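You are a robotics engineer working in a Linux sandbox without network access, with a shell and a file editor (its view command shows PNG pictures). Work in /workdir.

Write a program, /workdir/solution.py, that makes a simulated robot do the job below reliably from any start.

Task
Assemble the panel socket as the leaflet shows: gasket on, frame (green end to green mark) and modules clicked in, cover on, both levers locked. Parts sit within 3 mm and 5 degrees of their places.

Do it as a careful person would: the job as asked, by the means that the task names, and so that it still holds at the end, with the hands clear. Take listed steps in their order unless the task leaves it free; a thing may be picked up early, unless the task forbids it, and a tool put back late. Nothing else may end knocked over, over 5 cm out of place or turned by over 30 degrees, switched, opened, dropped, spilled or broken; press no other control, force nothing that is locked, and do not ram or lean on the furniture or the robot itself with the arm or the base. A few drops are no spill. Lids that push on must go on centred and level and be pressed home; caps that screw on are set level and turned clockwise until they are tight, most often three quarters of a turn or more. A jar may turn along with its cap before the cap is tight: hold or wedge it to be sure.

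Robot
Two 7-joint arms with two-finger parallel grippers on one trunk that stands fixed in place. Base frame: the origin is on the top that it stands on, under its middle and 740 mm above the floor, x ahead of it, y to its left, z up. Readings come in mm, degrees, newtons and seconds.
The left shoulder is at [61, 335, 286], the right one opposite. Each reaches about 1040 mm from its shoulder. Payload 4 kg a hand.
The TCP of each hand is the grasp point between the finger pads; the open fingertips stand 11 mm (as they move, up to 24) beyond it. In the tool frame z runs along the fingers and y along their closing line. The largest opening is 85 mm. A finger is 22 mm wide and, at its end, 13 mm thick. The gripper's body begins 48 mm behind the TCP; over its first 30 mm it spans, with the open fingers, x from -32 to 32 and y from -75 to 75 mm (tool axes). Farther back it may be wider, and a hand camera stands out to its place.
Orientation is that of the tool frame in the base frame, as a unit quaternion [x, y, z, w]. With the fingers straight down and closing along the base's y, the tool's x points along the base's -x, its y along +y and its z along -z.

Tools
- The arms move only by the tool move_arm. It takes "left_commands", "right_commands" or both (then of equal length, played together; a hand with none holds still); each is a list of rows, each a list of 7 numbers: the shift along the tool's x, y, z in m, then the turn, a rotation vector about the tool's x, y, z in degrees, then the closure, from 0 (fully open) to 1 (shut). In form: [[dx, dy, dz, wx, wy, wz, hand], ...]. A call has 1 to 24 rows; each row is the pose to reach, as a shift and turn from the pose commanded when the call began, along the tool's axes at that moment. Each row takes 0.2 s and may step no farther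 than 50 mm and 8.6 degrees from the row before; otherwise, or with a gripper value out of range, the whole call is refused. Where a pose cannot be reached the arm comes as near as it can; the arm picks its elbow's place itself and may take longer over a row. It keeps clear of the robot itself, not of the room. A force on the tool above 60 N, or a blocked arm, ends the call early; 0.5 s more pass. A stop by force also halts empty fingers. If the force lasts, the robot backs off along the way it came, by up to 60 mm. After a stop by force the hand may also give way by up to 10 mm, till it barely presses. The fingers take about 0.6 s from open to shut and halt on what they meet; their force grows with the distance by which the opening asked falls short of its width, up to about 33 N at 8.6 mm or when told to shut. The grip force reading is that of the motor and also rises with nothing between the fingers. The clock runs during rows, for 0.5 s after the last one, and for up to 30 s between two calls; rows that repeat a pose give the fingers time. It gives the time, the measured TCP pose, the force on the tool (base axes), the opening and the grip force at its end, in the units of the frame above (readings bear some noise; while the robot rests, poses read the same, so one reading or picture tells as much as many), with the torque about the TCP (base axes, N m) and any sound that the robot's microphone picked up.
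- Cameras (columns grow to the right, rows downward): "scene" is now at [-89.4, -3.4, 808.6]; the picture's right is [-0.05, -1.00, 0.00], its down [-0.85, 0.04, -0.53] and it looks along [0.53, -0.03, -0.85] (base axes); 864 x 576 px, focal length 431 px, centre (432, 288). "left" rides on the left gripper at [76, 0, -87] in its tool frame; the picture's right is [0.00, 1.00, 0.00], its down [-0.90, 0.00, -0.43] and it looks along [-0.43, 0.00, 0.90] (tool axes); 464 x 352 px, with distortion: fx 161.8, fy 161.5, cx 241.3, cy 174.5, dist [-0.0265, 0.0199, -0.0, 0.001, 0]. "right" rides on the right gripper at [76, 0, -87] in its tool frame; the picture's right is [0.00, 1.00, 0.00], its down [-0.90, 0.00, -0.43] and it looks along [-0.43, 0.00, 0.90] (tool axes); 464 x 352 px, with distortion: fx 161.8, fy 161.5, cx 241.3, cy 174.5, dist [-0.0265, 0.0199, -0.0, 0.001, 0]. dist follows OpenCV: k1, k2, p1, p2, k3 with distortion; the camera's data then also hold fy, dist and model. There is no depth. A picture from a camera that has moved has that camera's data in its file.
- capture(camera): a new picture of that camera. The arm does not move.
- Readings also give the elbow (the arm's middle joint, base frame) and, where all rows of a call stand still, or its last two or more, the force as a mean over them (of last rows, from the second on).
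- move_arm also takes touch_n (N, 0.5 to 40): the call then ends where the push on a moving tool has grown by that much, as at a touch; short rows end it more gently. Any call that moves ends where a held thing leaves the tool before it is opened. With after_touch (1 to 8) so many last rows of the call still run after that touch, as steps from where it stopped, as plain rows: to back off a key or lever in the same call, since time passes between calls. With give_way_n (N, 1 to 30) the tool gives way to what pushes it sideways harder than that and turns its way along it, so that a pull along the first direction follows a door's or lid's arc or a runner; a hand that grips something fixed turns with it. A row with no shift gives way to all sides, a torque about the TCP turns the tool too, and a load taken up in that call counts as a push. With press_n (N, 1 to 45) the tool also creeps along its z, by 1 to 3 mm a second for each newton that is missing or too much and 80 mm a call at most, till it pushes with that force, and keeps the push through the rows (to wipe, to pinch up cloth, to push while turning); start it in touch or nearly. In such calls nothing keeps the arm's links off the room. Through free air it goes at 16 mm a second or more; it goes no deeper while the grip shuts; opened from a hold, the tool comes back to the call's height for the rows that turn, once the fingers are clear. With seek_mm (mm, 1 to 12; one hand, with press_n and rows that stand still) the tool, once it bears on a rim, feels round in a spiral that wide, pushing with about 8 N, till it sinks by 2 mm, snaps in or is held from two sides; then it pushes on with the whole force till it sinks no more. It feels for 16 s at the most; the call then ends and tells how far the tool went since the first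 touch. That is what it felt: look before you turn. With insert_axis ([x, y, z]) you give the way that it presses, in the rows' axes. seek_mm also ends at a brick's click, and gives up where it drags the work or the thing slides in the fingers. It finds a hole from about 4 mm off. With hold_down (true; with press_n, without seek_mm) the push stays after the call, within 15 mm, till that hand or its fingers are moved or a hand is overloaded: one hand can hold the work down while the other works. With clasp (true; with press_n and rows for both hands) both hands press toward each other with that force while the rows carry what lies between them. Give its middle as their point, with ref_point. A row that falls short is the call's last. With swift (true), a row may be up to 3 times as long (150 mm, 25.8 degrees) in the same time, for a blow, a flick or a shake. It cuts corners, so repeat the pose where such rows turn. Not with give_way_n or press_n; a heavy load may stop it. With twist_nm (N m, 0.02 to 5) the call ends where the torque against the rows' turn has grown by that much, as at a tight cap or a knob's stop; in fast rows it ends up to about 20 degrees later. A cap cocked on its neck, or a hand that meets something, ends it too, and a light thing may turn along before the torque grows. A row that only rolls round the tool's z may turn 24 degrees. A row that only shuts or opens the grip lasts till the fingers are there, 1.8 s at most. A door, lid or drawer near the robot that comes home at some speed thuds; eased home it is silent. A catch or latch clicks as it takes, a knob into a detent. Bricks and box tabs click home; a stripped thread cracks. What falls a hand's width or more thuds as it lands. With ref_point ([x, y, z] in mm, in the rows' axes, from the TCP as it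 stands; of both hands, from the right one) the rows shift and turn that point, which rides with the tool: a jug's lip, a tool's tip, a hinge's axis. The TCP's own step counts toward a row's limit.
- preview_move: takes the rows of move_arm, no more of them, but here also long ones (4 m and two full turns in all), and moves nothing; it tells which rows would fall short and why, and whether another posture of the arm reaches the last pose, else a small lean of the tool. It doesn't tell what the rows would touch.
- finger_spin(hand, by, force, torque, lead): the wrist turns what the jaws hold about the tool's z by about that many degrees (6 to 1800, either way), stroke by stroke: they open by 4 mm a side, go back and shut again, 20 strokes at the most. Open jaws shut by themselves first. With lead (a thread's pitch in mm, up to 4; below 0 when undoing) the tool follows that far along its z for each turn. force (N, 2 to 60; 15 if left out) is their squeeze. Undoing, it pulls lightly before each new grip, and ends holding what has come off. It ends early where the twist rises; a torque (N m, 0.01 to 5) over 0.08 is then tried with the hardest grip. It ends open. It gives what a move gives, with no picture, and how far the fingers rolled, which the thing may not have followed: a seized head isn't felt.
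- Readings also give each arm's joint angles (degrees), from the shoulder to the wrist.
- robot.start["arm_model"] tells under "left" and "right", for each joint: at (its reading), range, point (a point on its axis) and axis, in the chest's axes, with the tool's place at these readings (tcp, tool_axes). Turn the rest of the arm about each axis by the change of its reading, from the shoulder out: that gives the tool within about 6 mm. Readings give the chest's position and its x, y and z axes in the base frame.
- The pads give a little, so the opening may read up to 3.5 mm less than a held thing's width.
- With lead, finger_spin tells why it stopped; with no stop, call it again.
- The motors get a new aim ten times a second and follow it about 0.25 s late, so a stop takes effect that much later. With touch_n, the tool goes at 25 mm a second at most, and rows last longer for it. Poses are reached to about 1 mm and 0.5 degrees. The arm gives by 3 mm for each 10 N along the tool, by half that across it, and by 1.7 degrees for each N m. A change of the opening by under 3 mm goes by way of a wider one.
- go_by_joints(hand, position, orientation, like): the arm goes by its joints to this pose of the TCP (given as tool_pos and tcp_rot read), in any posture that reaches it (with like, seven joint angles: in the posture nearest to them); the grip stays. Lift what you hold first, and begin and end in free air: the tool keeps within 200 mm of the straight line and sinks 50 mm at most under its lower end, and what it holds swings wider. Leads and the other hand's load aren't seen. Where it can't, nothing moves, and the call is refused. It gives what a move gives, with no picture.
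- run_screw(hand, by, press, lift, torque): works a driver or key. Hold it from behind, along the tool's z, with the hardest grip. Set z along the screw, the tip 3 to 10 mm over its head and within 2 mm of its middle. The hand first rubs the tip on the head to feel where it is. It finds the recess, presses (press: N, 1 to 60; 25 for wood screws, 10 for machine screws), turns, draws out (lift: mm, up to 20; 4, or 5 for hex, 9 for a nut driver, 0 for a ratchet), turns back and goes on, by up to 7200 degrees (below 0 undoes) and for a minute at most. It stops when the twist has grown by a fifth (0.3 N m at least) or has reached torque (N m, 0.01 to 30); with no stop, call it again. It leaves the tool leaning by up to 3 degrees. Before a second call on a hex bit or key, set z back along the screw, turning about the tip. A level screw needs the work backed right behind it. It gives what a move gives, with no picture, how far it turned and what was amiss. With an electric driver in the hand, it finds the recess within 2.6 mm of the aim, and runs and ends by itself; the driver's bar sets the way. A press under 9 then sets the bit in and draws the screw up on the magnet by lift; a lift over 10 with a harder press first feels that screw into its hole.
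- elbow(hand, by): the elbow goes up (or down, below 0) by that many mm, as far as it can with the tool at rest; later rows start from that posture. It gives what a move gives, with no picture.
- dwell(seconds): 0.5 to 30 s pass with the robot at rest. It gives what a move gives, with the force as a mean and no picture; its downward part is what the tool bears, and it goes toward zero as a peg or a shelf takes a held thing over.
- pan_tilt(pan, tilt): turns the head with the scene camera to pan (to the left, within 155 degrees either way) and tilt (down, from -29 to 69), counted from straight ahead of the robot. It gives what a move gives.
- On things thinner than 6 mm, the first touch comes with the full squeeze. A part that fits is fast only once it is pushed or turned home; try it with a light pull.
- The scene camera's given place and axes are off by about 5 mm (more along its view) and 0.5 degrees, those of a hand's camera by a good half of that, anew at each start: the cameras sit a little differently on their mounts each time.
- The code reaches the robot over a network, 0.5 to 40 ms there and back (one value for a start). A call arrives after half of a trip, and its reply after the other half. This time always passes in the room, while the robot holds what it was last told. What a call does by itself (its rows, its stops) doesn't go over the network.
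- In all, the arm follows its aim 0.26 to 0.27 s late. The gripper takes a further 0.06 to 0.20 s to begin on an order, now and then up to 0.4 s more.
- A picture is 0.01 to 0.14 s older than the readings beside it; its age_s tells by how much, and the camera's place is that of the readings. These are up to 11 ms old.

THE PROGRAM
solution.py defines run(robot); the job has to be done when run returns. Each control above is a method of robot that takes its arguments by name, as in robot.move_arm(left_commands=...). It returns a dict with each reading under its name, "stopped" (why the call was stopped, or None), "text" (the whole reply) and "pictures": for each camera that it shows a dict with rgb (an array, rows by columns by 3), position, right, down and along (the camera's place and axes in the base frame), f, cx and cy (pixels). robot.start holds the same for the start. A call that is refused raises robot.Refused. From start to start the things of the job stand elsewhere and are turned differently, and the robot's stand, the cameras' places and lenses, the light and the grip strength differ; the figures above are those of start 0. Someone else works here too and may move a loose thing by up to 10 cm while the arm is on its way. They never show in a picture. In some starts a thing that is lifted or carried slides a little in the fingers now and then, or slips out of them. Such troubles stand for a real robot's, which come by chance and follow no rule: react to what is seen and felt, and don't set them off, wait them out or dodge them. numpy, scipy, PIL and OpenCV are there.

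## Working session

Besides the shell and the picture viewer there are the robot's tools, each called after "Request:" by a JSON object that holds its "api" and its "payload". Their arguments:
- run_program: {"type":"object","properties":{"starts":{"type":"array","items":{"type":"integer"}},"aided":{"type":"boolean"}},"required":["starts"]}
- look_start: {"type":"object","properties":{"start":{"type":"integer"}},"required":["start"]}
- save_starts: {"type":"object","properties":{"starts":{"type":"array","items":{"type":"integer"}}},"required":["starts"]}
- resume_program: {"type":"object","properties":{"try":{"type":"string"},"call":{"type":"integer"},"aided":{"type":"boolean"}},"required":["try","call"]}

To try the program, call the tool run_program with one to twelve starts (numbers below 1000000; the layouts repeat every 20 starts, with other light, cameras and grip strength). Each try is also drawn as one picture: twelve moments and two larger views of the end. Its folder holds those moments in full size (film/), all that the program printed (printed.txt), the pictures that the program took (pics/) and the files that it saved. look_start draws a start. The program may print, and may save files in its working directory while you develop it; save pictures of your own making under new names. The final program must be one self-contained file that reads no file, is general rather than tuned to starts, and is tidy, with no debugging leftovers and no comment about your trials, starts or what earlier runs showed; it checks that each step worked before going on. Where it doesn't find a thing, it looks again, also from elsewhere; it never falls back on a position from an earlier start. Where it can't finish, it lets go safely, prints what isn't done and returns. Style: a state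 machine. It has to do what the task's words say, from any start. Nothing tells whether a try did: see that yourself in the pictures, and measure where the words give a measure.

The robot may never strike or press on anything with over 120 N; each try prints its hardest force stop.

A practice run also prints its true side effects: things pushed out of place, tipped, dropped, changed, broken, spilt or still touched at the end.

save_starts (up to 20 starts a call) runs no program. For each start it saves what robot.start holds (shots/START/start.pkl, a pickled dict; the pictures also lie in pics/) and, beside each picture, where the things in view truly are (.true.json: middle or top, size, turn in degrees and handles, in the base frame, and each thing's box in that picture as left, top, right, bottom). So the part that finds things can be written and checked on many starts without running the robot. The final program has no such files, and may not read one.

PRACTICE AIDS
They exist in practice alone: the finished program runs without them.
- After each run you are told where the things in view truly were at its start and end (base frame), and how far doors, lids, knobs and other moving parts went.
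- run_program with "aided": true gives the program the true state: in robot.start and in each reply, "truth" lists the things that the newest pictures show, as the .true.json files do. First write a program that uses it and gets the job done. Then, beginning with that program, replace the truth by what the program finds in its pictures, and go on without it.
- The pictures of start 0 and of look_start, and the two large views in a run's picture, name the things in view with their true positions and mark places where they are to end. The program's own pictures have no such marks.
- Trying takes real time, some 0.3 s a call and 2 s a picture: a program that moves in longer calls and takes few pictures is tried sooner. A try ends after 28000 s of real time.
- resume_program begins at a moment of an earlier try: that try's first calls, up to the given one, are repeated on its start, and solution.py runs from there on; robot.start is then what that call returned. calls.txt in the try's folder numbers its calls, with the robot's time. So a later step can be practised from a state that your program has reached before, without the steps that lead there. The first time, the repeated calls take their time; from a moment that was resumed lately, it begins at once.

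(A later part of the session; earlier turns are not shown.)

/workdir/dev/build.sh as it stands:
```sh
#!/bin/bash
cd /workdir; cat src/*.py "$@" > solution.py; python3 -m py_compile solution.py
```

```bash
cd /workdir; cat src/h_assembly.py; cat dev/hook.py; cat dev/drop.py
```

```text
# ======================================================================== the state machine

FAINT, SURE, PLAIN = 0.12, 0.36, 0.5  # ratings: worth a look, enough from near by, enough from afar
SPOTTED = 0.045
TABLE_RADIUS = 480.0
MOST_TROUBLES, MOST_BUMPS, MOST_MOVES, MOST_SEARCHES = 30, 3, 10, 6
IN_HAND = np.array([2, 0.7, 0.5, 0.7, 2, 0.7])


class State(Enum):
    UNFOLD = auto()     # both arms out of the head camera's way
    LOCATE = auto()     # find the socket
    LEAFLET = auto()    # find the leaflet, the one tall thing on the table
    CALIBRATE = auto()  # fit the hand cameras' mounts on the socket, and read its marks
    SURVEY = auto()     # find all else that is on the table
    CHOOSE = auto()     # take up the next step
    SEARCH = auto()     # look anew for a missing part
    LOOK = auto()       # measure the part from near by
    ORIENT = auto()     # tell its top from its other faces
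    APPROACH = auto()   # plan a grasp and go to it
    GRASP = auto()
    INSERT = auto()
    PRESS = auto()
    CHECK = auto()
    SET_DOWN = auto()   # put the part on a free spot, to take it again
    LOCK = auto()
    RECOVER = auto()
    FINISH = auto()


class Assembly:
    """Each state is the method of its name, which gives the next state or raises Trouble."""

    def __init__(self, robot):
        self.robot = robot
        self.cell = Cell(robot)
        self.socket = None
        self.steps = None  # those that are left
        self.open_levers = {"lever at the green end": 0, "lever at the plain end": 180}
        self.part = self.plan = None
        self.missing = None  # the kind of part that is searched for
        self.last_seen = {}  # by kind, where a missing part was
        self.searches = Counter()  # by kind, how often it was searched for in vain
        self.views = []  # the latest pictures of the part
        self.after_grasp = self.after_trouble = State.UNFOLD
        self.troubles = self.moves = self.presses = 0

    @property
    def arm(self):
        return self.cell.arm

    @property
    def step(self):
        return self.steps[0]

    def run(self):
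        state = State.UNFOLD
        while state:
            try:
                state = getattr(self, state.name.lower())()
            except (Trouble, self.robot.Refused) as trouble:
                print(f"{state.name.lower()}: {trouble}")
                self.troubles += 1
                if state is not State.RECOVER:
                    self.after_trouble = state if state.value < State.CHOOSE.value else State.CHOOSE
                state = State.RECOVER if self.troubles < MOST_TROUBLES + 4 else None
        undone = ["all parts"] if self.steps is None else [step.kind.name for step in self.steps]
        undone += self.open_levers
        print("Not done: " + ", ".join(undone) if undone else "The socket is assembled.")

    # -------------------------------------------------------------------- getting to know the table

    def unfold(self):
        for arm in self.cell.arms:
            arm.travel([at_height(arm.aim, max(arm.home[2, 3], arm.aim[2, 3]))], FULL_OPENING)
        for arm in sorted(self.cell.arms, key=lambda arm: -arm.sign * arm.pose[1, 3]):
            arm.unfold()
        return State.LOCATE

    def locate(self):
        cell = self.cell
        for pan in (0, 45, -45):
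            self.robot.pan_tilt(pan=pan, tilt=55)
            self.arm.rest()
            scene = View(self.robot.capture(camera="scene")["pictures"]["scene"])
            for place in blobs(SOCKET_KIND, np.eye(4), [scene], [], 400 * X, 500, 3):
                views = cell.look(place, 410, (-70,)) + cell.look(place, 410, (70,))
                for socket in find(SOCKET_KIND, views, [], place, 130):
                    if fit_shape(SOCKET, socket.pose, views, LEVEL).support > 0.35:
                        self.socket, self.views = socket, [scene, *views]
                        return State.LEAFLET
        raise Trouble("the socket isn't found")

    def leaflet(self):
        leaflet = find_leaflet(self.views, self.socket)
        for x in (-170, 170):
            self.views += self.cell.look(apply(leaflet.pose, (x, -20 * self.troubles, 0)) * [1, 1, 0], 410)
        leaflet = find_leaflet(self.views, self.socket)
        if leaflet.rating < 0.25:
            raise Trouble("the leaflet isn't found")
        self.cell.things, self.cell.leaflet, self.cell.floor = [self.socket, leaflet], leaflet, TALLEST_PART
        return State.CALIBRATE

    def calibrate(self):
        socket, views = self.socket, []
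        for arm in sorted(self.cell.arms, key=lambda arm: arm is not self.arm):
            headings = sorted(yaw_of(socket.pose) + np.arange(0, 360, 90),
                              key=lambda heading: abs(arm.winding(flat(*socket.middle, heading) @ DOWN)))
            for choice, side in ((1, -55), (0, -45), (0, 45), (2, 55)):
                views += self.cell.look(socket.pose[:3, 3] + 50 * Z, 150, (side,), [headings[choice]], [arm])
            fits = []
            for yaw in (0, 180):
                arm.mount = NOMINAL_MOUNT
                fit = fit_shape(SOCKET, socket.pose @ turn(yaw * Z), views, LEVEL, reaches=FROM_COARSE, calibrate=arm)
                fits.append((fit, arm.mount))
            fit, arm.mount = max(fits, key=lambda pair: pair[0].support)
            socket.pose = fit.pose
            if fit.support < 0.65:
                raise Trouble(f"the {arm.side} camera doesn't show the socket well")
        kinds = [marked_kind(socket, x, views) for x in SLOT_X]
        if None in kinds:
            raise Trouble("the colour marks can't be read")
        self.steps = steps_for(socket.pose, kinds)
        return State.SURVEY

    def overview(self, attempt):
        """Pictures of the whole table round the socket, taken from other places at each attempt."""
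        aside = apply(turn(137 * attempt * Z), 70 * X) if attempt else 0
        places = [apply(self.socket.pose, (x, y, 0)) + aside for x in (-280, 0, 280) for y in (-30, 170)]
        headings = yaw_of(self.socket.pose) + np.array([-90, 90])
        return [view for place in sorted(places, key=lambda place: -self.arm.sign * place[1])
                for view in self.cell.look(place, 290, headings=headings)]

    def from_near(self, thing, radius, pictures):
        """The thing as pictures from near by show it within that radius, or None."""
        self.views = self.cell.look_round(thing, count=pictures)
        found = find(thing.kind, self.views, self.cell.bodies(thing), thing.middle, radius, 4, [thing.pose])
        return found[0] if found and found[0].rating > SURE else None

    def survey(self):
        cell, views = self.cell, self.overview(self.troubles)
        cell.things = [self.socket, cell.leaflet]
        wanted = [BOARD_KIND, STAND_KIND] + [step.kind for step in self.steps]
        for kind in (BOARD_KIND, STAND_KIND, FRAME_KIND, COVER_KIND, GASKET_KIND, *MODULE_KINDS):
            count = wanted.count(kind)
            found = find(kind, views, cell.bodies(), apply(self.socket.pose, 60 * Y), TABLE_RADIUS, 4 * count)
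            for thing in [thing for thing in found if thing.rating > FAINT][:count + 2]:
                if kind.loose and (thing.rating < PLAIN or abs(thing.pose[2, 2]) < 0.7):
                    thing = self.from_near(thing, 60, 2)
                cell.things += [thing] if thing else []
                if sum(known.kind is kind for known in cell.things) == count:
                    break
        cell.floor = 0
        return State.CHOOSE

    # -------------------------------------------------------------------- finding a part

    def loose_parts(self):
        return [thing for thing in self.cell.things if thing.kind.loose and not thing.fitted]

    def choose(self):
        """A part that is missing may be in the way, so it is searched for before its turn as well."""
        if not self.steps:
            return State.LOCK if self.open_levers else State.FINISH
        parts = [part for part in self.loose_parts() if part.kind is self.step.kind]
        for kind in Counter(step.kind for step in self.steps) - Counter(part.kind for part in self.loose_parts()):
            if self.searches[kind] < (MOST_SEARCHES if kind is self.step.kind and not parts else 2):
                self.missing = kind
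                return State.SEARCH
        if not parts:
            return State.FINISH
        self.part = max(parts, key=lambda part: part.rating + self.step.guides(part.pose))
        return State.LOOK

    def search(self):
        """Looks round the place where the part was last, and every other time over the whole table."""
        cell, kind, attempt = self.cell, self.missing, self.searches[self.missing]
        self.searches[kind] += 1
        cell.floor = TALLEST_FALLEN_PART
        if attempt % 2:
            middle, radius = apply(self.socket.pose, 60 * Y), TABLE_RADIUS
            self.views = self.overview(attempt)
        else:
            middle, radius = self.last_seen.get(kind, self.socket.middle) * [1, 1, 0] + 40 * Z, 170 + 20 * attempt
            self.views = cell.look_from_all_sides(middle, 250 + 15 * attempt, 12 * attempt)
        cell.floor, self.part = 0, None
        self.follow_neighbours()
        guesses = tumbled_guesses(kind, self.views, cell.bodies(), middle, radius, 10)
        for candidate in find(kind, self.views, cell.bodies(), middle, radius, 8, guesses)[:3]:
            self.part = self.from_near(candidate, 40, 3) if candidate.rating > FAINT / 2 else None
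            if self.part:
                cell.things.append(self.part)
                del self.searches[kind]
                return State.ORIENT if kind is self.step.kind else State.CHOOSE
        raise Trouble(f"the {kind.name} isn't found")

    def look(self):
        """A part that has been moved is looked at once more, from over its new place."""
        part = self.part
        for _ in range(2):
            found = self.from_near(part, 120, 2)
            if not found:
                self.cell.things.remove(part)
                self.last_seen[part.kind] = part.middle
                raise Trouble(f"the {part.kind.name} is no longer where it was")
            moved = np.linalg.norm(found.middle - part.middle) > 20
            part.pose, part.rating = found.pose, found.rating
            if not moved:
                break
        return State.ORIENT

    def orient(self):
        part = self.part
        self.follow_neighbours()
        if part.kind is GASKET_KIND:
            part.pose = max(turned_over(part, 180), key=lambda way: way[2, 2])
        elif part.kind is COVER_KIND:
            self.find_opening(part)
        else:
            self.find_top(part)
        if part.kind is FRAME_KIND:
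            self.find_green_end(part)
        return State.APPROACH

    def follow_neighbours(self):
        """Notes where the other loose parts in the latest pictures are now."""
        for thing in self.loose_parts():
            others = self.cell.bodies(thing)
            views = [view for view in self.views if view.shows(apply(thing.pose, thing.kind.shape.swatch), others).mean() > 0.7]
            if thing is not self.part and len(views) > 1:
                if fit_thing(thing.kind, thing.pose, views, others, FREE / 20).rating < FAINT:
                    found = find(thing.kind, self.views, others, thing.middle, 130, 4, [thing.pose])
                    if found and found[0].rating > SURE:
                        thing.pose = found[0].pose

    def find_green_end(self, frame):
        """Turns the frame's pose so that its green end is at +x."""
        others = self.cell.bodies(frame)
        ways = [frame.pose, frame.pose @ turn(180 * Z)]
        for way in [None, *ways]:
            self.views += [] if way is None else self.cell.look_at_face(frame, way[:3, 0])
            greens = [green_at(pose, self.views, others) for pose in ways]
            if max(greens) > 0.04 + 2 * min(greens):
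                frame.pose = ways[np.argmax(greens)]
                return
        raise Trouble("the frame's green end doesn't show")

    def find_top(self, part):
        """Turns the part's pose so that its top is the face with the holes."""
        others = self.cell.bodies(part)
        ways = sorted(turned_over(part, 90 if part.kind.is_module else 180), key=lambda way: -way[2, 2])
        spots = []
        for way in ways:
            if way[2, 2] > -0.7 and holes_on(Thing(part.kind, way), self.views, others) is None:
                self.views += self.cell.look_at_face(part, way[:3, 2])
            spots.append(holes_on(Thing(part.kind, way), self.views, others))
            if way[2, 2] > 0.7 and (spots[-1] or 0) > SPOTTED:
                break
        way = ways[np.argmax([1.3 * SPOTTED if value is None else value for value in spots])]
        part.pose = fit_thing(part.kind, way, self.views, others, LEVEL).pose

    def find_opening(self, cover):
        """Turns the cover's pose so that its open side is below."""
        others, ways = self.cell.bodies(cover), turned_over(cover, 180)
        for way in ways if abs(cover.pose[2, 2]) < 0.7 else ():
            self.views += self.cell.look_at_face(cover, way[:3, 2])
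        cover.pose = best_of(fit_thing(cover.kind, way, self.views, others, LEVEL) for way in ways).pose

    # -------------------------------------------------------------------- taking it

    def approach(self):
        cell, part = self.cell, self.part
        if part.kind is self.step.kind and self.step.guides(part.pose) and self.presses < 2:
            self.presses += 1
            self.arm.heard_snap = False
            return State.PRESS if self.step.top else State.CHECK
        if part.kind is self.step.kind and self.take_up(fitting_plans(part, self.step, cell)):
            self.after_grasp = State.INSERT
            return State.GRASP
        self.moves += 1
        if self.moves < MOST_MOVES and self.take_up(moving_plans(part, cell, self.socket)):
            self.after_grasp = State.SET_DOWN
            return State.GRASP
        neighbours = [thing for thing in self.loose_parts() if thing is not part and thing.body.gap(part.body) < 60]
        if self.moves < MOST_MOVES and neighbours and part.kind is self.step.kind:
            self.part = min(neighbours, key=lambda thing: thing.body.gap(part.body))
            return State.LOOK
        raise Trouble(f"there is no way to take the {part.kind.name}")

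    def take_up(self, plans):
        """Brings a hand over the part for the first of the plans that its arm can follow to the end."""
        for self.plan in plans[:MOST_PLANS]:
            over, tool = self.plan.way_in(self.part)
            goal = self.plan.goal @ self.plan.grasp.tool
            across = self.plan.arm.sweep(shift(0, 0, 80) @ tool, shift(0, 0, 50) @ goal)
            self.cell.use(self.plan.arm)
            if self.cell.go(over, self.plan.pick.opening, [tool, *across[::len(across) // 5 + 1], across[-1], goal]):
< truncated lines 300-410 >
...r = cell.reach([(0, arm, at_height(step.seat, level + step.entry + 9) @ turn(yaw * Z) @ DOWN)
                           for arm in cell.arms for yaw in range(0, 360, 90)], 0)
        if over is None:
            raise Trouble(f"the {step.kind.name} can't be reached to be pressed")
        arm = self.arm
        arm.heard_snap, home = clicked, False
        arm.settle(over, 1)
        if arm.move(shift(0, 0, level + step.entry - 6 - arm.pose[2, 3]) @ arm.aim, step=2.5, hold=2, touch_n=4):
            for depth in (6, 10, 13):
                arm.move(at_height(arm.aim, level - depth), step=2.5, hold=2, touch_n=25)
                home = arm.pose[2, 3] < level + 1.5 and arm.force[2] > 5
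                if arm.force[2] > 25 or home and (arm.heard_snap or step.kind is COVER_KIND):
                    break
        arm.move(at_height(arm.aim, over[2, 3]))
        if not home:
            raise Trouble(f"the {step.kind.name} doesn't go home")
        return self.done(step.seat) if step.kind.is_module and arm.heard_snap else State.CHECK

    def check(self):
        part, step = self.part, self.step
        part.pose = min(step.seats(), key=lambda seat: angle_between(seat, part.pose))
        views, others = self.cell.look_round(part, 150), self.cell.bodies(part)
        fit = fit_shape(part.kind.shape, part.pose, views, FREE / 8, [body for body in others if body.gap(part.body) > -1])
        if fit.support < 0.35 or distance(fit.pose, part.pose) > 2.5 or angle_between(fit.pose, part.pose) > 4:
            raise Trouble(f"the {part.kind.name} doesn't sit in its place")
        return self.done(part.pose)

    def done(self, seat):
        self.part.pose, self.part.fitted = seat, True
        self.steps.pop(0)
        self.presses = self.moves = 0
        self.cell.spots.clear()
        return State.CHOOSE

    def set_down(self):
        arm, goal = self.arm, self.plan.goal
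        self.carry(goal, 25)
        self.inspect()
        arm.move(self.tool_for(goal, 25), self.tool_for(goal, 5), step=5, touch_n=10)
        arm.move(shift(0, 0, -12) @ arm.aim, step=1, touch_n=4)
        self.let_go()
        self.cell.spots.append(self.part.middle)
        return State.LOOK if self.part.kind is self.step.kind else State.CHOOSE

    # -------------------------------------------------------------------- the levers

    def lock(self):
        """Takes a lever's bar by its ends and swings it up to its stop."""
        cell = self.cell
        name, yaw = next(iter(self.open_levers.items()))
        end = self.socket.pose @ turn(yaw * Z)
        grips = [apply(end @ shift(5, 0, fingertip_reach(LEVER_WIDTH) - 7) @ turn_about(LEVER_PIVOT, -angle * Y), OPEN_BAR)
                 for angle in np.linspace(0, LEVER_SWING + 3, 10)]
        over = cell.reach([(0, arm, flat(*grips[0] + 85 * Z, yaw_of(end) + half) @ DOWN)
                           for arm in cell.arms for half in (0, 180)], 80)
        if over is None:
            raise Trouble(f"the {name} can't be reached")
        arm = self.arm
        arc = [shift(grip - over[:3, 3]) @ over for grip in grips]
        if not arm.move(arc[0], step=5, hold=1, touch_n=10):
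            raise Trouble(f"the fingers met something beside the {name}")
        arm.move(opening=0)
        if abs(arm.width - LEVER_WIDTH) < 4:
            arm.move(*arc[1:], step=2.5, hold=2, touch_n=35)
        arm.move(opening=76)
        arm.move(at_height(arm.aim, over[2, 3]))
        views = cell.look(apply(end, (55, 0, 80)), 160, fault=lambda eye: abs(apply(inverse(end), eye)[0] - 55) / 8)
        if not views or lever_reach(end, views[0]) > LOCKED_BAR[0] + BAR_RADIUS + 2:
            raise Trouble(f"the {name} isn't locked")
        del self.open_levers[name]
        return State.CHOOSE

    # -------------------------------------------------------------------- trouble, and the end

    def recover(self):
        """Frees the hand. A part that is still held is set down; one that has fallen is searched for."""
        cell, arm = self.cell, self.arm
        arm.rest()
        arm.aim = arm.pose
        if cell.held and not self.holds():
            self.last_seen[cell.held.kind], cell.held = arm.pose[:3, 3], None
        if cell.held:
            if self.after_grasp is State.INSERT and self.find_spot():
                self.after_grasp = State.SET_DOWN
                return State.SET_DOWN
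            arm.move(shift(0, 0, -self.height_over(np.eye(4)) - 40) @ arm.aim, step=3, touch_n=5)
            self.let_go()
        elif arm.opening == 0:
            arm.move(opening=min(arm.width + RELEASE_MARGIN, FULL_OPENING))
        arm.move(at_height(arm.aim, max(arm.aim[2, 3], TALLEST_FALLEN_PART + 30)), step=15)
        cell.park()
        hopeless = self.troubles >= MOST_TROUBLES or sum(arm.bumps for arm in cell.arms) >= MOST_BUMPS
        return State.FINISH if hopeless else self.after_trouble

    def find_spot(self):
        """Changes the plan so that the held part goes to a free spot. Tells whether there is one."""
        cell, arm = self.cell, self.arm
        part = Thing(cell.held.kind, arm.pose @ cell.held.pose)
        goals = holdable(standings(part, cell, self.socket), inverse(cell.held.pose))
        for _, goal in sorted(goals, key=lambda goal: goal[0] + cell.effort(arm, self.tool_for(goal[1]))):
            if arm.strain(self.tool_for(goal)) < 1 and cell.room(self.tool_for(goal, 5), arm.width, cell.bodies()) > 3:
                self.plan.goal = goal
                return True
        return False

    def finish(self):
        self.cell.park()


def run(robot):
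    Assembly(robot).run()


# ---- development hooks
import pickle, time, traceback
np.set_printoptions(suppress=True, precision=1, linewidth=200)
LOG = []
class Dev:
    sups = []; job = None; truth = []; t = 0; calls = 0; last = None; state = ''
OUT = open('dev.txt', 'w')
_print = print
def say(*a): _print(f'[{Dev.calls} {Dev.t:.0f}s]', *a, file=OUT, flush=True)
def print(*a): say('>>>', *a); _print(*a)
JOINTS = []
def fmt(T): return f"{T[:3,3].round(1)} r{rotvec_between(np.eye(4),T).round(1)}"
def rel(T): return inverse(Dev.job.socket.pose) @ T
def snapshot(job):
    c = job.cell
    kinds = [SOCKET_KIND, LEAFLET_KIND, BOARD_KIND, STAND_KIND, FRAME_KIND, COVER_KIND, GASKET_KIND, *MODULE_KINDS]
    return dict(things=[(kinds.index(t.kind), t.pose.tolist(), t.rating, t.fitted) for t in c.things], floor=c.floor,
                arm=c.arms.index(c.arm), arms=[(a.aim.tolist(), a.mount.tolist(), a.opening) for a in c.arms],
                left=len(job.steps or []), levers=dict(job.open_levers), calls=Dev.calls,
                part=c.things.index(job.part) if job.part in c.things else None,
                held=c.held and (kinds.index(c.held.kind), c.held.pose.tolist()))
def restore(job, d):
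    c = job.cell
    kinds = [SOCKET_KIND, LEAFLET_KIND, BOARD_KIND, STAND_KIND, FRAME_KIND, COVER_KIND, GASKET_KIND, *MODULE_KINDS]
    c.things = [Thing(kinds[k], np.array(p), r, f) for k, p, r, f in d['things']]; c.floor = d['floor']; c.arm = c.arms[d['arm']]
    for a, (aim, mount, opening) in zip(c.arms, d['arms']): a.aim, a.mount, a.opening = np.array(aim), np.array(mount), opening
    job.socket = c.things[0]; c.leaflet = c.things[1]; K = {k.colour[0]: k for k in MODULE_KINDS}
    job.steps = steps_for(job.socket.pose, [K[x] for x in 'owbwpy'])[9 - d['left']:]; job.open_levers = d['levers']; Dev.calls = d['calls']
class Spy:
    def __init__(s, robot): s.r = robot; s.start = robot.start; s.Refused = robot.Refused
    def __getattr__(s, k):
        f = getattr(s.r, k)
        def call(**kw):
            Dev.calls += 1
            r = f(**kw); Dev.t = r.get('t', Dev.t); Dev.last = r
            if 'left_joint angles' in r: JOINTS.append((Dev.calls, k, *[[r[a + x] for x in ('_tool_pos', '_tcp_rot', '_joint angles', '_elbow')] for a in ('left', 'right')]))
            if k == 'capture': Dev.truth = r.get('truth', [])
            if k == 'preview_move' and any('fall short' in x for x in r): say('   preview:', r['text'][:260].replace('\n', ' '))
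            if 'left the tool' in str(r.get('stopped')): say('    LOST', r['text'][:400].replace('\n', ' '), fmt(rel(Dev.job.arm.aim)), apply(inverse(Dev.job.socket.pose), r[Dev.job.arm.side + '_tool_pos']), Dev.state)
            if r.get('stopped') or r.get('heard'): say('   ', k, r.get('heard') or '', (r.get('stopped') or '').split('): ')[-1][:60])
            return r
        return call
def true_of(thing, pose=None):
    m = apply(thing.pose if pose is None else pose, thing.kind.shape.middle); w = thing.kind.name.split()[0]
    c = [t for t in Dev.truth if w in t['name'] and (w != 'socket')]
    if not c: return ''
    t = min(c, key=lambda t: np.linalg.norm(m - t['centre']))
    return f"err{(m - t['centre']).round(1)} tilt{t.get('tilt')}"
def wrap(cls, name, after=None, before=None):
    f = getattr(cls, name)
    def g(self, *a, **k):
        x = before(self, *a, **k) if before else None
        r = f(self, *a, **k)
        if after: after(self, r, x, *a, **k)
        return r
    setattr(cls, name, g)
def keepview(self, r, x, picture, arm=None):
    LOG.append(dict(tag=Dev.state, calls=Dev.calls, png=cv2.imencode('.png', self.rgb.astype(np.uint8))[1], f=self.focal, c=self.centre, lens=self.lens, tool=getattr(self, 'tool', None),
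                    mount=arm and arm.mount, side=arm and arm.side, width=arm and arm.width, placed=getattr(self, 'placed', None), truth=Dev.truth, snap=snapshot(Dev.job)))
wrap(View, '__init__', keepview)
SNAPS = []
def enter(name):
    def before(self):
        Dev.state = name
        if name == 'choose': SNAPS.append(snapshot(self)); say('CHOOSE', self.steps[0].kind.name if self.steps else '', f'cpu{time.process_time():.0f}')
    return before
def report(name):
    def after(self, r, x):
        p = self.part
        if name == 'leaflet': say('located', fmt(self.socket.pose), [round(t.rating, 2) for t in self.cell.things], [(apply(self.cell.things[1].pose @ turn(-60 * X), (0, 95, 0))[:2] - t['centre'][:2]).round() for t in Dev.truth if t['name'] == 'leaflet'])
        if name == 'calibrate': say('socket', fmt(self.socket.pose), [fmt(inverse(NOMINAL_MOUNT) @ a.mount) for a in self.cell.arms], ''.join(s.kind.name[0] for s in self.steps))
        if name == 'survey': say('survey', ' '.join(f'{t.kind.name[:3]}{t.rating:.2f}{rel(shift(t.middle))[:2,3].round().astype(int)}' for t in self.cell.things))
        if name == 'orient': say('  look', p.kind.name, f'{p.rating:.2f}', rel(shift(p.middle))[:3, 3].round(), f'tilt{tilt_of(p.pose):.0f}', true_of(p), len(self.views))
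        if name == 'approach' and r is State.GRASP:
            q = self.plan; say('  plan', q.arm.side, self.after_grasp.name, f'cost{q.cost:.1f} g{q.grasp.cost:.1f} p{q.pick.cost:.1f} w{q.grasp.width} open{q.pick.opening} d{q.grasp.depth:.1f} lean{180-tilt_of(p.pose@q.grasp.tool):.0f} slide{q.pick.slide}')
        if name == 'press': say('  pressed', r.name, self.arm.heard_snap)
        if name in ('check', 'lock', 'search', 'set_down', 'recover'): say('  ', name, '->', r.name, true_of(p) if name == 'check' else '')
    return after
for st in State: wrap(Assembly, st.name.lower(), report(st.name.lower()), enter(st.name.lower()))
wrap(Assembly, 'inspect', lambda s, r, x: say('    in hand', fmt(shift(-apply(x, s.cell.held.kind.shape.middle)) @ s.cell.held.pose @ shift(s.cell.held.kind.shape.middle) @ inverse(shift(-x[:3, 3]) @ x)), f'w{s.arm.width} sup{Dev.sups[0]:.2f}/{max(Dev.sups):.2f}', true_of(s.cell.held, s.arm.pose @ s.cell.held.pose)), lambda s: (Dev.sups.clear(), s.cell.held.pose.copy())[1])
def moved(self, r, x, *a, **k):
    j = Dev.job
    if Dev.state == 'lock' and k.get('touch_n') == 35: say('    arc', self.width, self.force)
    if Dev.state == 'insert' and (k.get('step') == 1.5 or 'seek_mm' in k): say('    seek to' if 'seek_mm' in k else '    down to', f'{j.height_over(j.step.seat):.1f}', self.force, (inverse(j.step.seat) @ self.pose @ j.cell.held.pose)[:2, 3])
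    if Dev.state == 'press' and k.get('touch_n'): say('    press', f'{self.pose[2,3]-j.step.seat[2,3]-j.step.top-fingertip_reach(0):.1f}', self.force)
wrap(Arm, 'move', moved)
_fit = fit_shape
def fit_shape(*a, **k):
    f = _fit(*a, **k)
    if 'axes' in k: Dev.sups.append(f.support)
    elif Dev.state in ('check', 'calibrate') or Dev.state == 'grasp' and len(a[2]) == 1 or Dev.state == 'locate' and len(a) == 4: say('    fit', Dev.state, f'{f.support:.2f}', fmt(inverse(a[1]) @ f.pose))
    return f
_lr = lever_reach
def lever_reach(end, view):
    r = _lr(end, view); say('    lever reach', r, apply(inverse(end), view.camera[:3, 3]), [t.get('now') for t in Dev.truth if 'lever' in t['name']]); return r
_holes = holes_on
def holes_on(m, v, o):
    r = _holes(m, v, o)
    if m.pose[2, 2] < .7 or not r or r < .07: say('    holes', m.pose[:3, 2].round(1), r and round(r, 3))
    return r
_find = find
def find(kind, *a, **k):
    r = _find(kind, *a, **k)
    if Dev.state == 'search' or Dev.state == 'look' and (not r or r[0].rating < SURE): say('    found', ' | '.join(f'{t.rating:.2f} t{tilt_of(t.pose):.0f} {true_of(t)}' for t in r[:3]))
    return r
RESUME = None
def run(robot):
    job = Dev.job = Assembly(Spy(robot)); Dev.state = ''
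    if RESUME:
        restore(job, RESUME); job.unfold = lambda: State.CHOOSE
    try: job.run()
    except Exception: traceback.print_exc(); print(traceback.format_exc())
    print('troubles', job.troubles, 'moves', job.moves, f'cpu{time.process_time():.0f}', __import__('resource').getrusage(0).ru_maxrss // 1024, 'MB')
    pickle.dump(LOG, open('log.pkl', 'wb')); pickle.dump(SNAPS, open('snaps.pkl', 'wb')); pickle.dump(JOINTS, open('joints.pkl', 'wb'))

# ---- deliberate drops
_carry = Assembly.carry
def carry(self, pose, height):
    if not hasattr(Dev, 'rng'):
        Dev.rng = np.random.default_rng(int(abs(self.robot.start['pictures']['scene']['position'][0] * 1e4)) + SEED); Dev.dropped = set()
        Dev.first = Dev.rng.choice(FIRSTS)
    n = 9 - len(self.steps)
    if Dev.state != 'insert' or n in Dev.dropped or n < Dev.first or n in SKIP or Dev.rng.random() > (1 if n in (0, 1, 8) else MODULES): return _carry(self, pose, height)
    Dev.dropped.add(n); arm = self.arm
    path = self.cell.route(self.tool_for(pose, height), 0)
    if not path or not arm.can_follow(path): return _carry(self, pose, height)
    cut = int(Dev.rng.integers(1, len(path))); start = max(0, cut - 20)
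    if start: arm.move(*path[:start])
    rows = path[start:cut + 1]; c = arm.commands(rows); k = arm.side + '_commands'
    for r in c[k][-2:]: r[6] = 1 - (arm.width + 10) / 85
    arm.read(self.robot.move_arm(**c)); arm.aim = rows[-1]
    say('DROP', self.cell.held.kind.name, cut, len(path), rel(arm.aim @ self.cell.held.pose)[:3, 3].round())
    arm.move(shift(0, 0, 40) @ arm.aim); arm.move(opening=0); self.troubles -= 1
    raise Trouble('dropped')
Assembly.carry = carry
SEED, FIRSTS, SKIP, MODULES = 0, [0, 0, 0, 1, 1, 2], (), 0.5
```

```bash
cd /workdir; sed -n 236,360p src/h_assembly.py
```

```text
                        thing.pose = found[0].pose

    def find_green_end(self, frame):
        """Turns the frame's pose so that its green end is at +x."""
        others = self.cell.bodies(frame)
        ways = [frame.pose, frame.pose @ turn(180 * Z)]
        for way in [None, *ways]:
            self.views += [] if way is None else self.cell.look_at_face(frame, way[:3, 0])
            greens = [green_at(pose, self.views, others) for pose in ways]
            if max(greens) > 0.04 + 2 * min(greens):
                frame.pose = ways[np.argmax(greens)]
                return
        raise Trouble("the frame's green end doesn't show")

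    def find_top(self, part):
        """Turns the part's pose so that its top is the face with the holes."""
        others = self.cell.bodies(part)
        ways = sorted(turned_over(part, 90 if part.kind.is_module else 180), key=lambda way: -way[2, 2])
        spots = []
        for way in ways:
            if way[2, 2] > -0.7 and holes_on(Thing(part.kind, way), self.views, others) is None:
                self.views += self.cell.look_at_face(part, way[:3, 2])
            spots.append(holes_on(Thing(part.kind, way), self.views, others))
            if way[2, 2] > 0.7 and (spots[-1] or 0) > SPOTTED:
                break
        way = ways[np.argmax([1.3 * SPOTTED if value is None else value for value in spots])]
        part.pose = fit_thing(part.kind, way, self.views, others, LEVEL).pose

    def find_opening(self, cover):
        """Turns the cover's pose so that its open side is below."""
        others, ways = self.cell.bodies(cover), turned_over(cover, 180)
        for way in ways if abs(cover.pose[2, 2]) < 0.7 else ():
            self.views += self.cell.look_at_face(cover, way[:3, 2])
        cover.pose = best_of(fit_thing(cover.kind, way, self.views, others, LEVEL) for way in ways).pose

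    # -------------------------------------------------------------------- taking it

    def approach(self):
        cell, part = self.cell, self.part
        if part.kind is self.step.kind and self.step.guides(part.pose) and self.presses < 2:
            self.presses += 1
            self.arm.heard_snap = False
            return State.PRESS if self.step.top else State.CHECK
        if part.kind is self.step.kind and self.take_up(fitting_plans(part, self.step, cell)):
            self.after_grasp = State.INSERT
            return State.GRASP
        self.moves += 1
        if self.moves < MOST_MOVES and self.take_up(moving_plans(part, cell, self.socket)):
            self.after_grasp = State.SET_DOWN
            return State.GRASP
        neighbours = [thing for thing in self.loose_parts() if thing is not part and thing.body.gap(part.body) < 60]
        if self.moves < MOST_MOVES and neighbours and part.kind is self.step.kind:
            self.part = min(neighbours, key=lambda thing: thing.body.gap(part.body))
            return State.LOOK
        raise Trouble(f"there is no way to take the {part.kind.name}")

    def take_up(self, plans):
        """Brings a hand over the part for the first of the plans that its arm can follow to the end."""
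        for self.plan in plans[:MOST_PLANS]:
            over, tool = self.plan.way_in(self.part)
            goal = self.plan.goal @ self.plan.grasp.tool
            across = self.plan.arm.sweep(shift(0, 0, 80) @ tool, shift(0, 0, 50) @ goal)
            self.cell.use(self.plan.arm)
            if self.cell.go(over, self.plan.pick.opening, [tool, *across[::len(across) // 5 + 1], across[-1], goal]):
                return True
        return False

    def grasp(self):
        cell, arm, part, plan = self.cell, self.arm, self.part, self.plan
        view, others = arm.picture(), cell.bodies(part)
        if view.shows(apply(part.pose, part.kind.shape.swatch), others).mean() > 0.3:
            fit = fit_shape(part.kind.shape, part.pose, [view], LEVEL, others)
            if fit.support < 0.3 or np.linalg.norm(Thing(part.kind, fit.pose).middle - part.middle) > 6:
                raise Trouble(f"the {part.kind.name} isn't under the hand")
            leans = angle_between(part.pose, levelled(part.kind.shape, part.pose)) > 1
            part.pose = fit_shape(part.kind.shape, fit.pose, [view, *self.views], FREE / 8 if leans else LEVEL, others).pose
        tool = plan.way_in(part)[-1]
        cell.failed.append(tool)
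        if not arm.move(tool, step=5, hold=1, touch_n=10) and distance(arm.pose, tool) > 2.5:
            raise Trouble("the fingers met something beside the part")
        arm.settle(tool, 0.9)
        miss = (inverse(arm.pose) @ tool)[:3, 3] * [1, 0, 1]
        arm.move(opening=0)
        if not self.holds():
            raise Trouble(f"the fingers didn't close on the {part.kind.name}")
        cell.things.remove(part)
        cell.held = Thing(part.kind, shift(miss) @ inverse(plan.grasp.tool))
        freed = shift(plan.pick.slide + 2 * Z) @ arm.aim
        if not arm.move(shift(2 * Z) @ arm.aim, freed, shift(50 * Z) @ freed, step=10, touch_n=20):
            if self.holds():
                arm.move(tool, step=5, touch_n=10)
                self.let_go()
            raise Trouble(f"the {part.kind.name} didn't come free")
        cell.failed.pop()
        self.inspect()
        return self.after_grasp

    def holds(self):
        return self.plan.grasp.least_width - 5 < self.arm.width < self.plan.grasp.width + 2.5

    def inspect(self):
        """Measures how the part sits in the fingers, where it may have slid."""
        view, held = self.arm.picture(), self.cell.held
        if not self.holds():
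            raise Trouble(f"the {held.kind.name} has left the fingers")
        tips = fingertip_reach(self.arm.width) * Z

        def fit_from(slide, sag, tilt):
            pose = view.tool @ shift(slide, 0, sag) @ turn_about(tips, tilt * Y) @ held.pose
            return fit_shape(held.kind.shape, pose, [view], IN_HAND, axes=view.tool[:3, :3])

        fit = fit_from(0, 0, 0)
        if fit.support < 0.5:
            sags = np.arange(0, max(self.plan.grasp.depth - 4, 7), 3)
            slid = max(itertools.starmap(fit_from, itertools.product((0, -4, 4), sags, (0, -8, 8))),
                       key=lambda fit: fit.support)
            fit = slid if slid.support > fit.support + 0.2 else fit
        if fit.support > 0.35:
            held.pose = inverse(view.tool) @ fit.pose

    # -------------------------------------------------------------------- putting it

    def tool_for(self, pose, height=0.0):
        """The tool's pose that brings the held part this high over a pose."""
        return shift(0, 0, height) @ pose @ inverse(self.cell.held.pose)
```

```bash
cd /workdir; sed -n 360,425p src/h_assembly.py
```

```text
        return shift(0, 0, height) @ pose @ inverse(self.cell.held.pose)

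    def height_over(self, pose):
        return (self.arm.pose @ self.cell.held.pose)[2, 3] - pose[2, 3]

    def carry(self, pose, height):
        if not self.cell.go(self.tool_for(pose, height), 0):
            raise Trouble(f"there is no way on with the {self.cell.held.kind.name}")

    def let_go(self):
        """Opens the fingers a little and draws them back; the part stays where it is."""
        cell, arm = self.cell, self.arm
        self.part = Thing(cell.held.kind, arm.pose @ cell.held.pose)
        arm.move(opening=self.plan.grasp.width + RELEASE_MARGIN)
        cell.things.append(self.part)
        cell.held = None
        arm.move(arm.aim @ shift(0, 0, -self.plan.grasp.depth - 20), step=10)

    def lower(self, seat, height):
        """Lowers the held part to that height over its seat, or till it bears on something."""
        for _ in range(4):
            rest = self.height_over(seat) - height
            if rest < 0.8 or self.arm.force[2] > 6:
                return
            if not self.arm.move(shift(0, 0, -max(rest, 1.5)) @ self.arm.aim, step=1.5, hold=2, touch_n=10):
                return

    def insert(self):
        arm, step = self.arm, self.step
        seat = shift(0, 0, -step.release) @ self.plan.goal
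        self.carry(seat, step.clear)
        arm.heard_snap = False
        for _ in range(2):
            self.inspect()
            if arm.move(self.tool_for(seat, step.clear), self.tool_for(seat, step.entry + 3), step=5, touch_n=10):
                arm.settle(self.tool_for(seat, step.entry + 2.5))
                self.lower(seat, step.release)
            if self.holds() and self.height_over(seat) > step.release + 2.5:
                arm.seek(12)
            if self.holds() and self.height_over(seat) < step.release + 2.5:
                self.let_go()
                return State.PRESS if step.top else State.CHECK
            arm.move(shift(0, 0, step.clear - self.height_over(seat)) @ arm.aim, step=10)
        raise Trouble(f"the {step.kind.name} doesn't go in")

    def press(self):
        """With shut fingers. A part that stands higher than it would in its guide is not pushed."""
        cell, step = self.cell, self.step
        clicked = self.arm.heard_snap
        level = step.seat[2, 3] + step.top + fingertip_reach(0)
        over = cell.reach([(0, arm, at_height(step.seat, level + step.entry + 9) @ turn(yaw * Z) @ DOWN)
                           for arm in cell.arms for yaw in range(0, 360, 90)], 0)
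        if over is None:
            raise Trouble(f"the {step.kind.name} can't be reached to be pressed")
        arm = self.arm
        arm.heard_snap, home = clicked, False
        arm.settle(over, 1)
        if arm.move(shift(0, 0, level + step.entry - 6 - arm.pose[2, 3]) @ arm.aim, step=2.5, hold=2, touch_n=4):
            for depth in (6, 10, 13):
                arm.move(at_height(arm.aim, level - depth), step=2.5, hold=2, touch_n=25)
                home = arm.pose[2, 3] < level + 1.5 and arm.force[2] > 5
                if arm.force[2] > 25 or home and (arm.heard_snap or step.kind is COVER_KIND):
                    break
        arm.move(at_height(arm.aim, over[2, 3]))
        if not home:
            raise Trouble(f"the {step.kind.name} doesn't go home")
```

```bash
cd /workdir; cp -r src dev/src_v8a; bash dev/build.sh; wc -l solution.py
```

```text
2053 solution.py
```

Request:
{"api": "run_program", "payload": {"starts": [54,55,56,58,102,110,103,109]}}

```text
start 54: the program ran to its end; ended at 725 s after 487 calls; force stops 0; side effects: none; picture: runs/029_start54/film.png
truly, at the start (base frame, mm): gasket middle [376.0, 149.0, 17.0], turned 139.0 degrees; socket cover middle [249.0, 78.0, 33.0], turned -82.0 degrees; module frame middle [433.0, -51.0, 18.0], turned -66.0 degrees; orange power module middle [358.0, -123.0, 17.0], turned -144.0 degrees; white signal module middle [496.0, -190.0, 17.0], turned 140.0 degrees; blue air module middle [519.0, -238.0, 17.0], turned -172.0 degrees; white signal module middle [522.0, -139.0, 17.0], turned 104.0 degrees; purple data module middle [603.0, -108.0, 17.0], turned -80.0 degrees; yellow brake module middle [578.0, -159.0, 17.0], turned -143.0 degrees; leaflet middle [219.0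, -209.0, 133.0], turned 130.0 degrees; right locking lever middle [478.0, 16.0, 52.0], turned to 45.0 degrees (shut 0.0, open 45.0); ribbed parts board middle [320.0, 85.0, 7.0], turned 139.0 degrees; left locking lever middle [582.0, -87.0, 52.0], turned to 45.0 degrees (shut 0.0, open 45.0); module stand middle [675.0, -223.0, 6.0], turned 135.0 degrees
truly, at the end (base frame, mm): gasket middle [530.0, -35.0, 65.0], turned 135.0 degrees; socket cover middle [531.0, -35.0, 88.0], turned 135.0 degrees; module frame middle [529.0, -34.0, 75.0], turned 135.0 degrees; orange power module middle [561.0, -66.0, 84.0], turned -45.0 degrees; white signal module middle [524.0, -29.0, 84.0], turned 135.0 degrees; blue air module middle [537.0, -42.0, 84.0], turned 135.0 degrees; white signal module middle [549.0, -54.0, 84.0], turned 135.0 degrees; purple data module middle [512.0, -17.0, 84.0], turned 135.0 degrees; yellow brake module middle [499.0, -4.0, 84.0], turned -45.0 degrees
truly, parts that move: right locking lever turns from 0 (shut) to 45 (open) degrees: 45 at the start, -0 to 45 on the way, -0 at the end; left locking lever turns from 0 (shut) to 45 (open) degrees: 45 at the start, -0 to 45 on the way, -0 at the end
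The socket is assembled.

start 55: the program ran to its end; ended at 940 s after 607 calls; force stops 0; side effects: none; picture: runs/029_start55/film.png
truly, at the start (base frame, mm): gasket middle [334.0, 163.0, 17.0], turned 143.0 degrees; socket cover middle [276.0, -1.0, 33.0], turned -31.0 degrees; module frame middle [187.0, 110.0, 15.0], turned -108.0 degrees; orange power module middle [805.0, -190.0, 17.0], turned 105.0 degrees; white signal module middle [405.0, -32.0, 17.0], turned 51.0 degrees; blue air module middle [616.0, -181.0, 7.0], turned 97.0 degrees; white signal module middle [552.0, -196.0, 17.0], turned -39.0 degrees; purple data module middle [625.0, -109.0, 17.0], turned -31.0 degrees; yellow brake module middle [502.0, -180.0, 17.0], turned -117.0 degrees; right locking lever middle [478.0, 16.0, 52.0], turned to 45.0 degrees (shut 0.0, open 45.0); leaflet middle [243.0, -258.0, 133.0], turned 132.0 degrees; ribbed parts board middle [283.0, 95.0, 7.0], turned 143.0 degrees; left locking lever middle [582.0, -87.0, 52.0], turned to 45.0 degrees (shut 0.0, open 45.0)
truly, at the end (base frame, mm): socket cover middle [531.0, -35.0, 88.0], turned -45.0 degrees
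truly, parts that move: right locking lever turns from 0 (shut) to 45 (open) degrees: 45 at the start, -0 to 45 on the way, 0 at the end; left locking lever turns from 0 (shut) to 45 (open) degrees: 45 at the start, -0 to 45 on the way, -0 at the end
grasp: the cover didn't come free
The socket is assembled.

start 56: the program ran to its end; ended at 670 s after 450 calls; force stops 0; side effects: none; picture: runs/029_start56/film.png
truly, at the start (base frame, mm): gasket middle [381.0, 133.0, 17.0], turned 133.0 degrees; socket cover middle [453.0, -60.0, 27.0], turned 126.0 degrees; module frame middle [282.0, 119.0, 22.0], turned -23.0 degrees; orange power module middle [446.0, -225.0, 17.0], turned 30.0 degrees; white signal module middle [550.0, -154.0, 17.0], turned -52.0 degrees; blue air module middle [761.0, -299.0, 17.0], turned -96.0 degrees; white signal module middle [546.0, 100.0, 17.0], turned 54.0 degrees; purple data module middle [412.0, -190.0, 17.0], turned -70.0 degrees; yellow brake module middle [705.0, -112.0, 17.0], turned 7.0 degrees; leaflet middle [305.0, -314.0, 133.0], turned 135.0 degrees; left locking lever middle [582.0, -87.0, 52.0], turned to 45.0 degrees (shut 0.0, open 45.0); right locking lever middle [478.0, 16.0, 52.0], turned to 45.0 degrees (shut 0.0, open 45.0); ribbed parts board middle [319.0, 75.0, 7.0], turned 133.0 degrees; module stand middle [675.0, -223.0, 6.0], turned 135.0 degrees
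truly, at the end (base frame, mm): gasket middle [531.0, -36.0, 65.0], turned 135.0 degrees; socket cover middle [531.0, -35.0, 88.0], turned 135.0 degrees; module frame middle [529.0, -34.0, 75.0], turned 135.0 degrees; orange power module middle [561.0, -67.0, 84.0], turned -45.0 degrees; white signal module middle [524.0, -29.0, 84.0], turned -45.0 degrees; blue air module middle [537.0, -42.0, 84.0], turned -45.0 degrees; white signal module middle [549.0, -54.0, 84.0], turned -45.0 degrees; purple data module middle [512.0, -17.0, 84.0], turned -45.0 degrees
truly, parts that move: left locking lever turns from 0 (shut) to 45 (open) degrees: 45 at the start, -0 to 45 on the way, -0 at the end; right locking lever turns from 0 (shut) to 45 (open) degrees: 45 at the start, -0 to 45 on the way, -0 at the end
The socket is assembled.

start 58: the program ran to its end; ended at 701 s after 465 calls; force stops 0; side effects: none; picture: runs/029_start58/film.png
truly, at the start (base frame, mm): gasket middle [278.0, 213.0, 17.0], turned 141.0 degrees; socket cover middle [298.0, -6.0, 21.0], turned 14.0 degrees; module frame middle [172.0, 115.0, 22.0], turned -121.0 degrees; orange power module middle [361.0, -74.0, 17.0], turned 114.0 degrees; white signal module middle [753.0, -202.0, 17.0], turned 118.0 degrees; blue air module middle [361.0, -129.0, 17.0], turned 128.0 degrees; white signal module middle [461.0, -76.0, 17.0], turned 133.0 degrees; purple data module middle [517.0, -78.0, 17.0], turned -148.0 degrees; yellow brake module middle [553.0, -22.0, 17.0], turned 40.0 degrees; right locking lever middle [408.0, 87.0, 52.0], turned to 45.0 degrees (shut 0.0, open 45.0); leaflet middle [227.0, -240.0, 133.0], turned 132.0 degrees; left locking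 lever middle [511.0, -17.0, 52.0], turned to 45.0 degrees (shut 0.0, open 45.0); ribbed parts board middle [224.0, 147.0, 7.0], turned 141.0 degrees; module stand middle [605.0, -152.0, 6.0], turned 135.0 degrees
truly, at the end (base frame, mm): gasket middle [460.0, 36.0, 65.0], turned 135.0 degrees; socket cover middle [459.0, 36.0, 88.0], turned 135.0 degrees; module frame middle [459.0, 36.0, 75.0], turned 135.0 degrees; orange power module middle [491.0, 4.0, 84.0], turned 135.0 degrees; white signal module middle [453.0, 42.0, 84.0], turned 135.0 degrees; blue air module middle [466.0, 29.0, 84.0], turned 135.0 degrees; white signal module middle [478.0, 17.0, 84.0], turned 135.0 degrees; purple data module middle [441.0, 54.0, 84.0], turned -45.0 degrees; yellow brake module middle [429.0, 66.0, 84.0], turned -45.0 degrees; connector hood middle [494.0, -719.0, 28.0], turned 140.0 degrees
truly, parts that move: right locking lever turns from 0 (shut) to 45 (open) degrees: 45 at the start, -0 to 45 on the way, -0 at the end; left locking lever turns from 0 (shut) to 45 (open) degrees: 45 at the start, -0 to 45 on the way, -0 at the end
The socket is assembled.

start 102: the program ran to its end; ended at 650 s after 434 calls; force stops 0; side effects: none; picture: runs/029_start102/film.png
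truly, at the start (base frame, mm): gasket middle [261.0, 237.0, 17.0], turned 143.0 degrees; socket cover middle [117.0, 159.0, 30.0], turned 7.0 degrees; module frame middle [401.0, 245.0, 11.0], turned -70.0 degrees; orange power module middle [650.0, 3.0, 17.0], turned -169.0 degrees; white signal module middle [400.0, -37.0, 17.0], turned -158.0 degrees; blue air module middle [484.0, -169.0, 17.0], turned 34.0 degrees; white signal module middle [372.0, 12.0, 17.0], turned -116.0 degrees; purple data module middle [579.0, 48.0, 17.0], turned -56.0 degrees; yellow brake module middle [733.0, -88.0, 17.0], turned -41.0 degrees; left locking lever middle [511.0, -17.0, 52.0], turned to 45.0 degrees (shut 0.0, open 45.0); leaflet middle [272.0, -271.0, 133.0], turned 143.0 degrees; right locking lever middle [408.0, 87.0, 52.0], turned to 45.0 degrees (shut 0.0, open 45.0); module stand middle [605.0, -152.0, 6.0], turned 135.0 degrees; ribbed parts board middle [210.0, 169.0, 7.0], turned 143.0 degrees
truly, at the end (base frame, mm): gasket middle [460.0, 35.0, 65.0], turned 135.0 degrees; socket cover middle [460.0, 35.0, 88.0], turned 135.0 degrees; module frame middle [459.0, 36.0, 75.0], turned 135.0 degrees; orange power module middle [491.0, 4.0, 84.0], turned 135.0 degrees; white signal module middle [478.0, 17.0, 84.0], turned -45.0 degrees; blue air module middle [466.0, 29.0, 84.0], turned -45.0 degrees; white signal module middle [453.0, 42.0, 84.0], turned -45.0 degrees; purple data module middle [441.0, 54.0, 84.0], turned -45.0 degrees; yellow brake module middle [429.0, 67.0, 84.0], turned -45.0 degrees; connector hood middle [494.0, -719.0, 28.0], turned 140.0 degrees
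truly, parts that move: left locking lever turns from 0 (shut) to 45 (open) degrees: 45 at the start, -0 to 45 on the way, -0 at the end; right locking lever turns from 0 (shut) to 45 (open) degrees: 45 at the start, -0 to 45 on the way, -0 at the end
The socket is assembled.

start 110: the program ran to its end; ended at 1184 s after 712 calls; force stops 0; side effects: none; picture: runs/029_start110/film.png
truly, at the start (base frame, mm): gasket middle [711.0, 138.0, 17.0], turned 67.0 degrees; socket cover middle [522.0, 90.0, 21.0], turned 176.0 degrees; module frame middle [668.0, 266.0, 14.0], turned -157.0 degrees; orange power module middle [345.0, 39.0, 17.0], turned 108.0 degrees; white signal module middle [292.0, -41.0, 17.0], turned 32.0 degrees; blue air module middle [151.0, 12.0, 17.0], turned 33.0 degrees; white signal module middle [584.0, -66.0, 17.0], turned -86.0 degrees; purple data module middle [373.0, -157.0, 20.0], turned 112.0 degrees; yellow brake module middle [235.0, -304.0, 17.0], turned 41.0 degrees; leaflet middle [317.0, 264.0, 133.0], turned 56.0 degrees; left locking lever middle [408.0, -87.0, 52.0], turned to 45.0 degrees (shut 0.0, open 45.0); right locking lever middle [511.0, 16.0, 52.0], turned to 45.0 degrees (shut 0.0, open 45.0); module stand middle [265.0, -168.0, 6.0], turned 45.0 degrees; ribbed parts board middle [632.0, 171.0, 7.0], turned 67.0 degrees
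truly, at the end (base frame, mm): gasket middle [460.0, -35.0, 65.0], turned 45.0 degrees; socket cover middle [459.0, -36.0, 88.0], turned 45.0 degrees
truly, parts that move: left locking lever turns from 0 (shut) to 45 (open) degrees: 45 at the start, -0 to 45 on the way, -0 at the end; right locking lever turns from 0 (shut) to 45 (open) degrees: 45 at the start, -0 to 45 on the way, 0 at the end
insert: the right arm was stopped on its way
search: the purple module isn't found
set_down: the left arm was stopped on its way
The socket is assembled.

start 103: the program ran to its end; ended at 845 s after 588 calls; force stops 0; side effects: none; picture: runs/029_start103/film.png
truly, at the start (base frame, mm): gasket middle [340.0, 247.0, 17.0], turned 119.0 degrees; socket cover middle [128.0, 241.0, 23.0], turned 22.0 degrees; module frame middle [419.0, -64.0, 18.0], turned 89.0 degrees; orange power module middle [473.0, -132.0, 17.0], turned 114.0 degrees; white signal module middle [566.0, -1.0, 7.0], turned 118.0 degrees; blue air module middle [575.0, 65.0, 17.0], turned -129.0 degrees; white signal module middle [538.0, 93.0, 17.0], turned -29.0 degrees; purple data module middle [453.0, -188.0, 17.0], turned -120.0 degrees; yellow brake module middle [522.0, -239.0, 17.0], turned -154.0 degrees; right locking lever middle [408.0, 87.0, 52.0], turned to 45.0 degrees (shut 0.0, open 45.0); leaflet middle [259.0, -216.0, 133.0], turned 144.0 degrees; left locking lever middle [511.0, -17.0, 52.0], turned to 45.0 degrees (shut 0.0, open 45.0); ribbed parts board middle [266.0, 205.0, 7.0], turned 119.0 degrees; module stand middle [605.0, -152.0, 6.0], turned 135.0 degrees
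truly, at the end (base frame, mm): gasket middle [460.0, 35.0, 65.0], turned 135.0 degrees; socket cover middle [460.0, 35.0, 88.0], turned 135.0 degrees; module frame middle [459.0, 36.0, 75.0], turned 135.0 degrees; orange power module middle [491.0, 4.0, 84.0], turned 135.0 degrees; white signal module middle [453.0, 42.0, 84.0], turned -44.0 degrees; blue air module middle [466.0, 29.0, 84.0], turned -45.0 degrees; white signal module middle [478.0, 17.0, 84.0], turned -45.0 degrees; connector hood middle [494.0, -719.0, 28.0], turned 140.0 degrees
truly, parts that move: right locking lever turns from 0 (shut) to 45 (open) degrees: 45 at the start, -0 to 45 on the way, 0 at the end; left locking lever turns from 0 (shut) to 45 (open) degrees: 45 at the start, -0 to 45 on the way, -0 at the end
The socket is assembled.

start 109: the program ran to its end; ended at 864 s after 562 calls; force stops 0; side effects: none; picture: runs/029_start109/film.png
truly, at the start (base frame, mm): gasket middle [287.0, 188.0, 17.0], turned 135.0 degrees; socket cover middle [113.0, 116.0, 30.0], turned 147.0 degrees; module frame middle [559.0, 55.0, 11.0], turned 134.0 degrees; orange power module middle [560.0, -271.0, 17.0], turned -132.0 degrees; white signal module middle [525.0, -31.0, 17.0], turned -12.0 degrees; blue air module middle [455.0, -181.0, 17.0], turned -64.0 degrees; white signal module middle [326.0, 54.0, 17.0], turned -113.0 degrees; purple data module middle [316.0, -89.0, 17.0], turned 100.0 degrees; yellow brake module middle [412.0, -82.0, 17.0], turned 88.0 degrees; right locking lever middle [408.0, 87.0, 52.0], turned to 45.0 degrees (shut 0.0, open 45.0); leaflet middle [228.0, -248.0, 133.0], turned 131.0 degrees; left locking lever middle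 [511.0, -17.0, 52.0], turned to 45.0 degrees (shut 0.0, open 45.0); ribbed parts board middle [227.0, 128.0, 7.0], turned 135.0 degrees; module stand middle [605.0, -152.0, 6.0], turned 135.0 degrees
truly, at the end (base frame, mm): socket cover middle [459.0, 35.0, 88.0], turned 135.0 degrees; connector hood middle [494.0, -719.0, 28.0], turned 140.0 degrees
truly, parts that move: right locking lever turns from 0 (shut) to 45 (open) degrees: 45 at the start, -0 to 45 on the way, -0 at the end; left locking lever turns from 0 (shut) to 45 (open) degrees: 45 at the start, -0 to 45 on the way, 0 at the end
grasp: the fingers met something beside the part
The socket is assembled.
```

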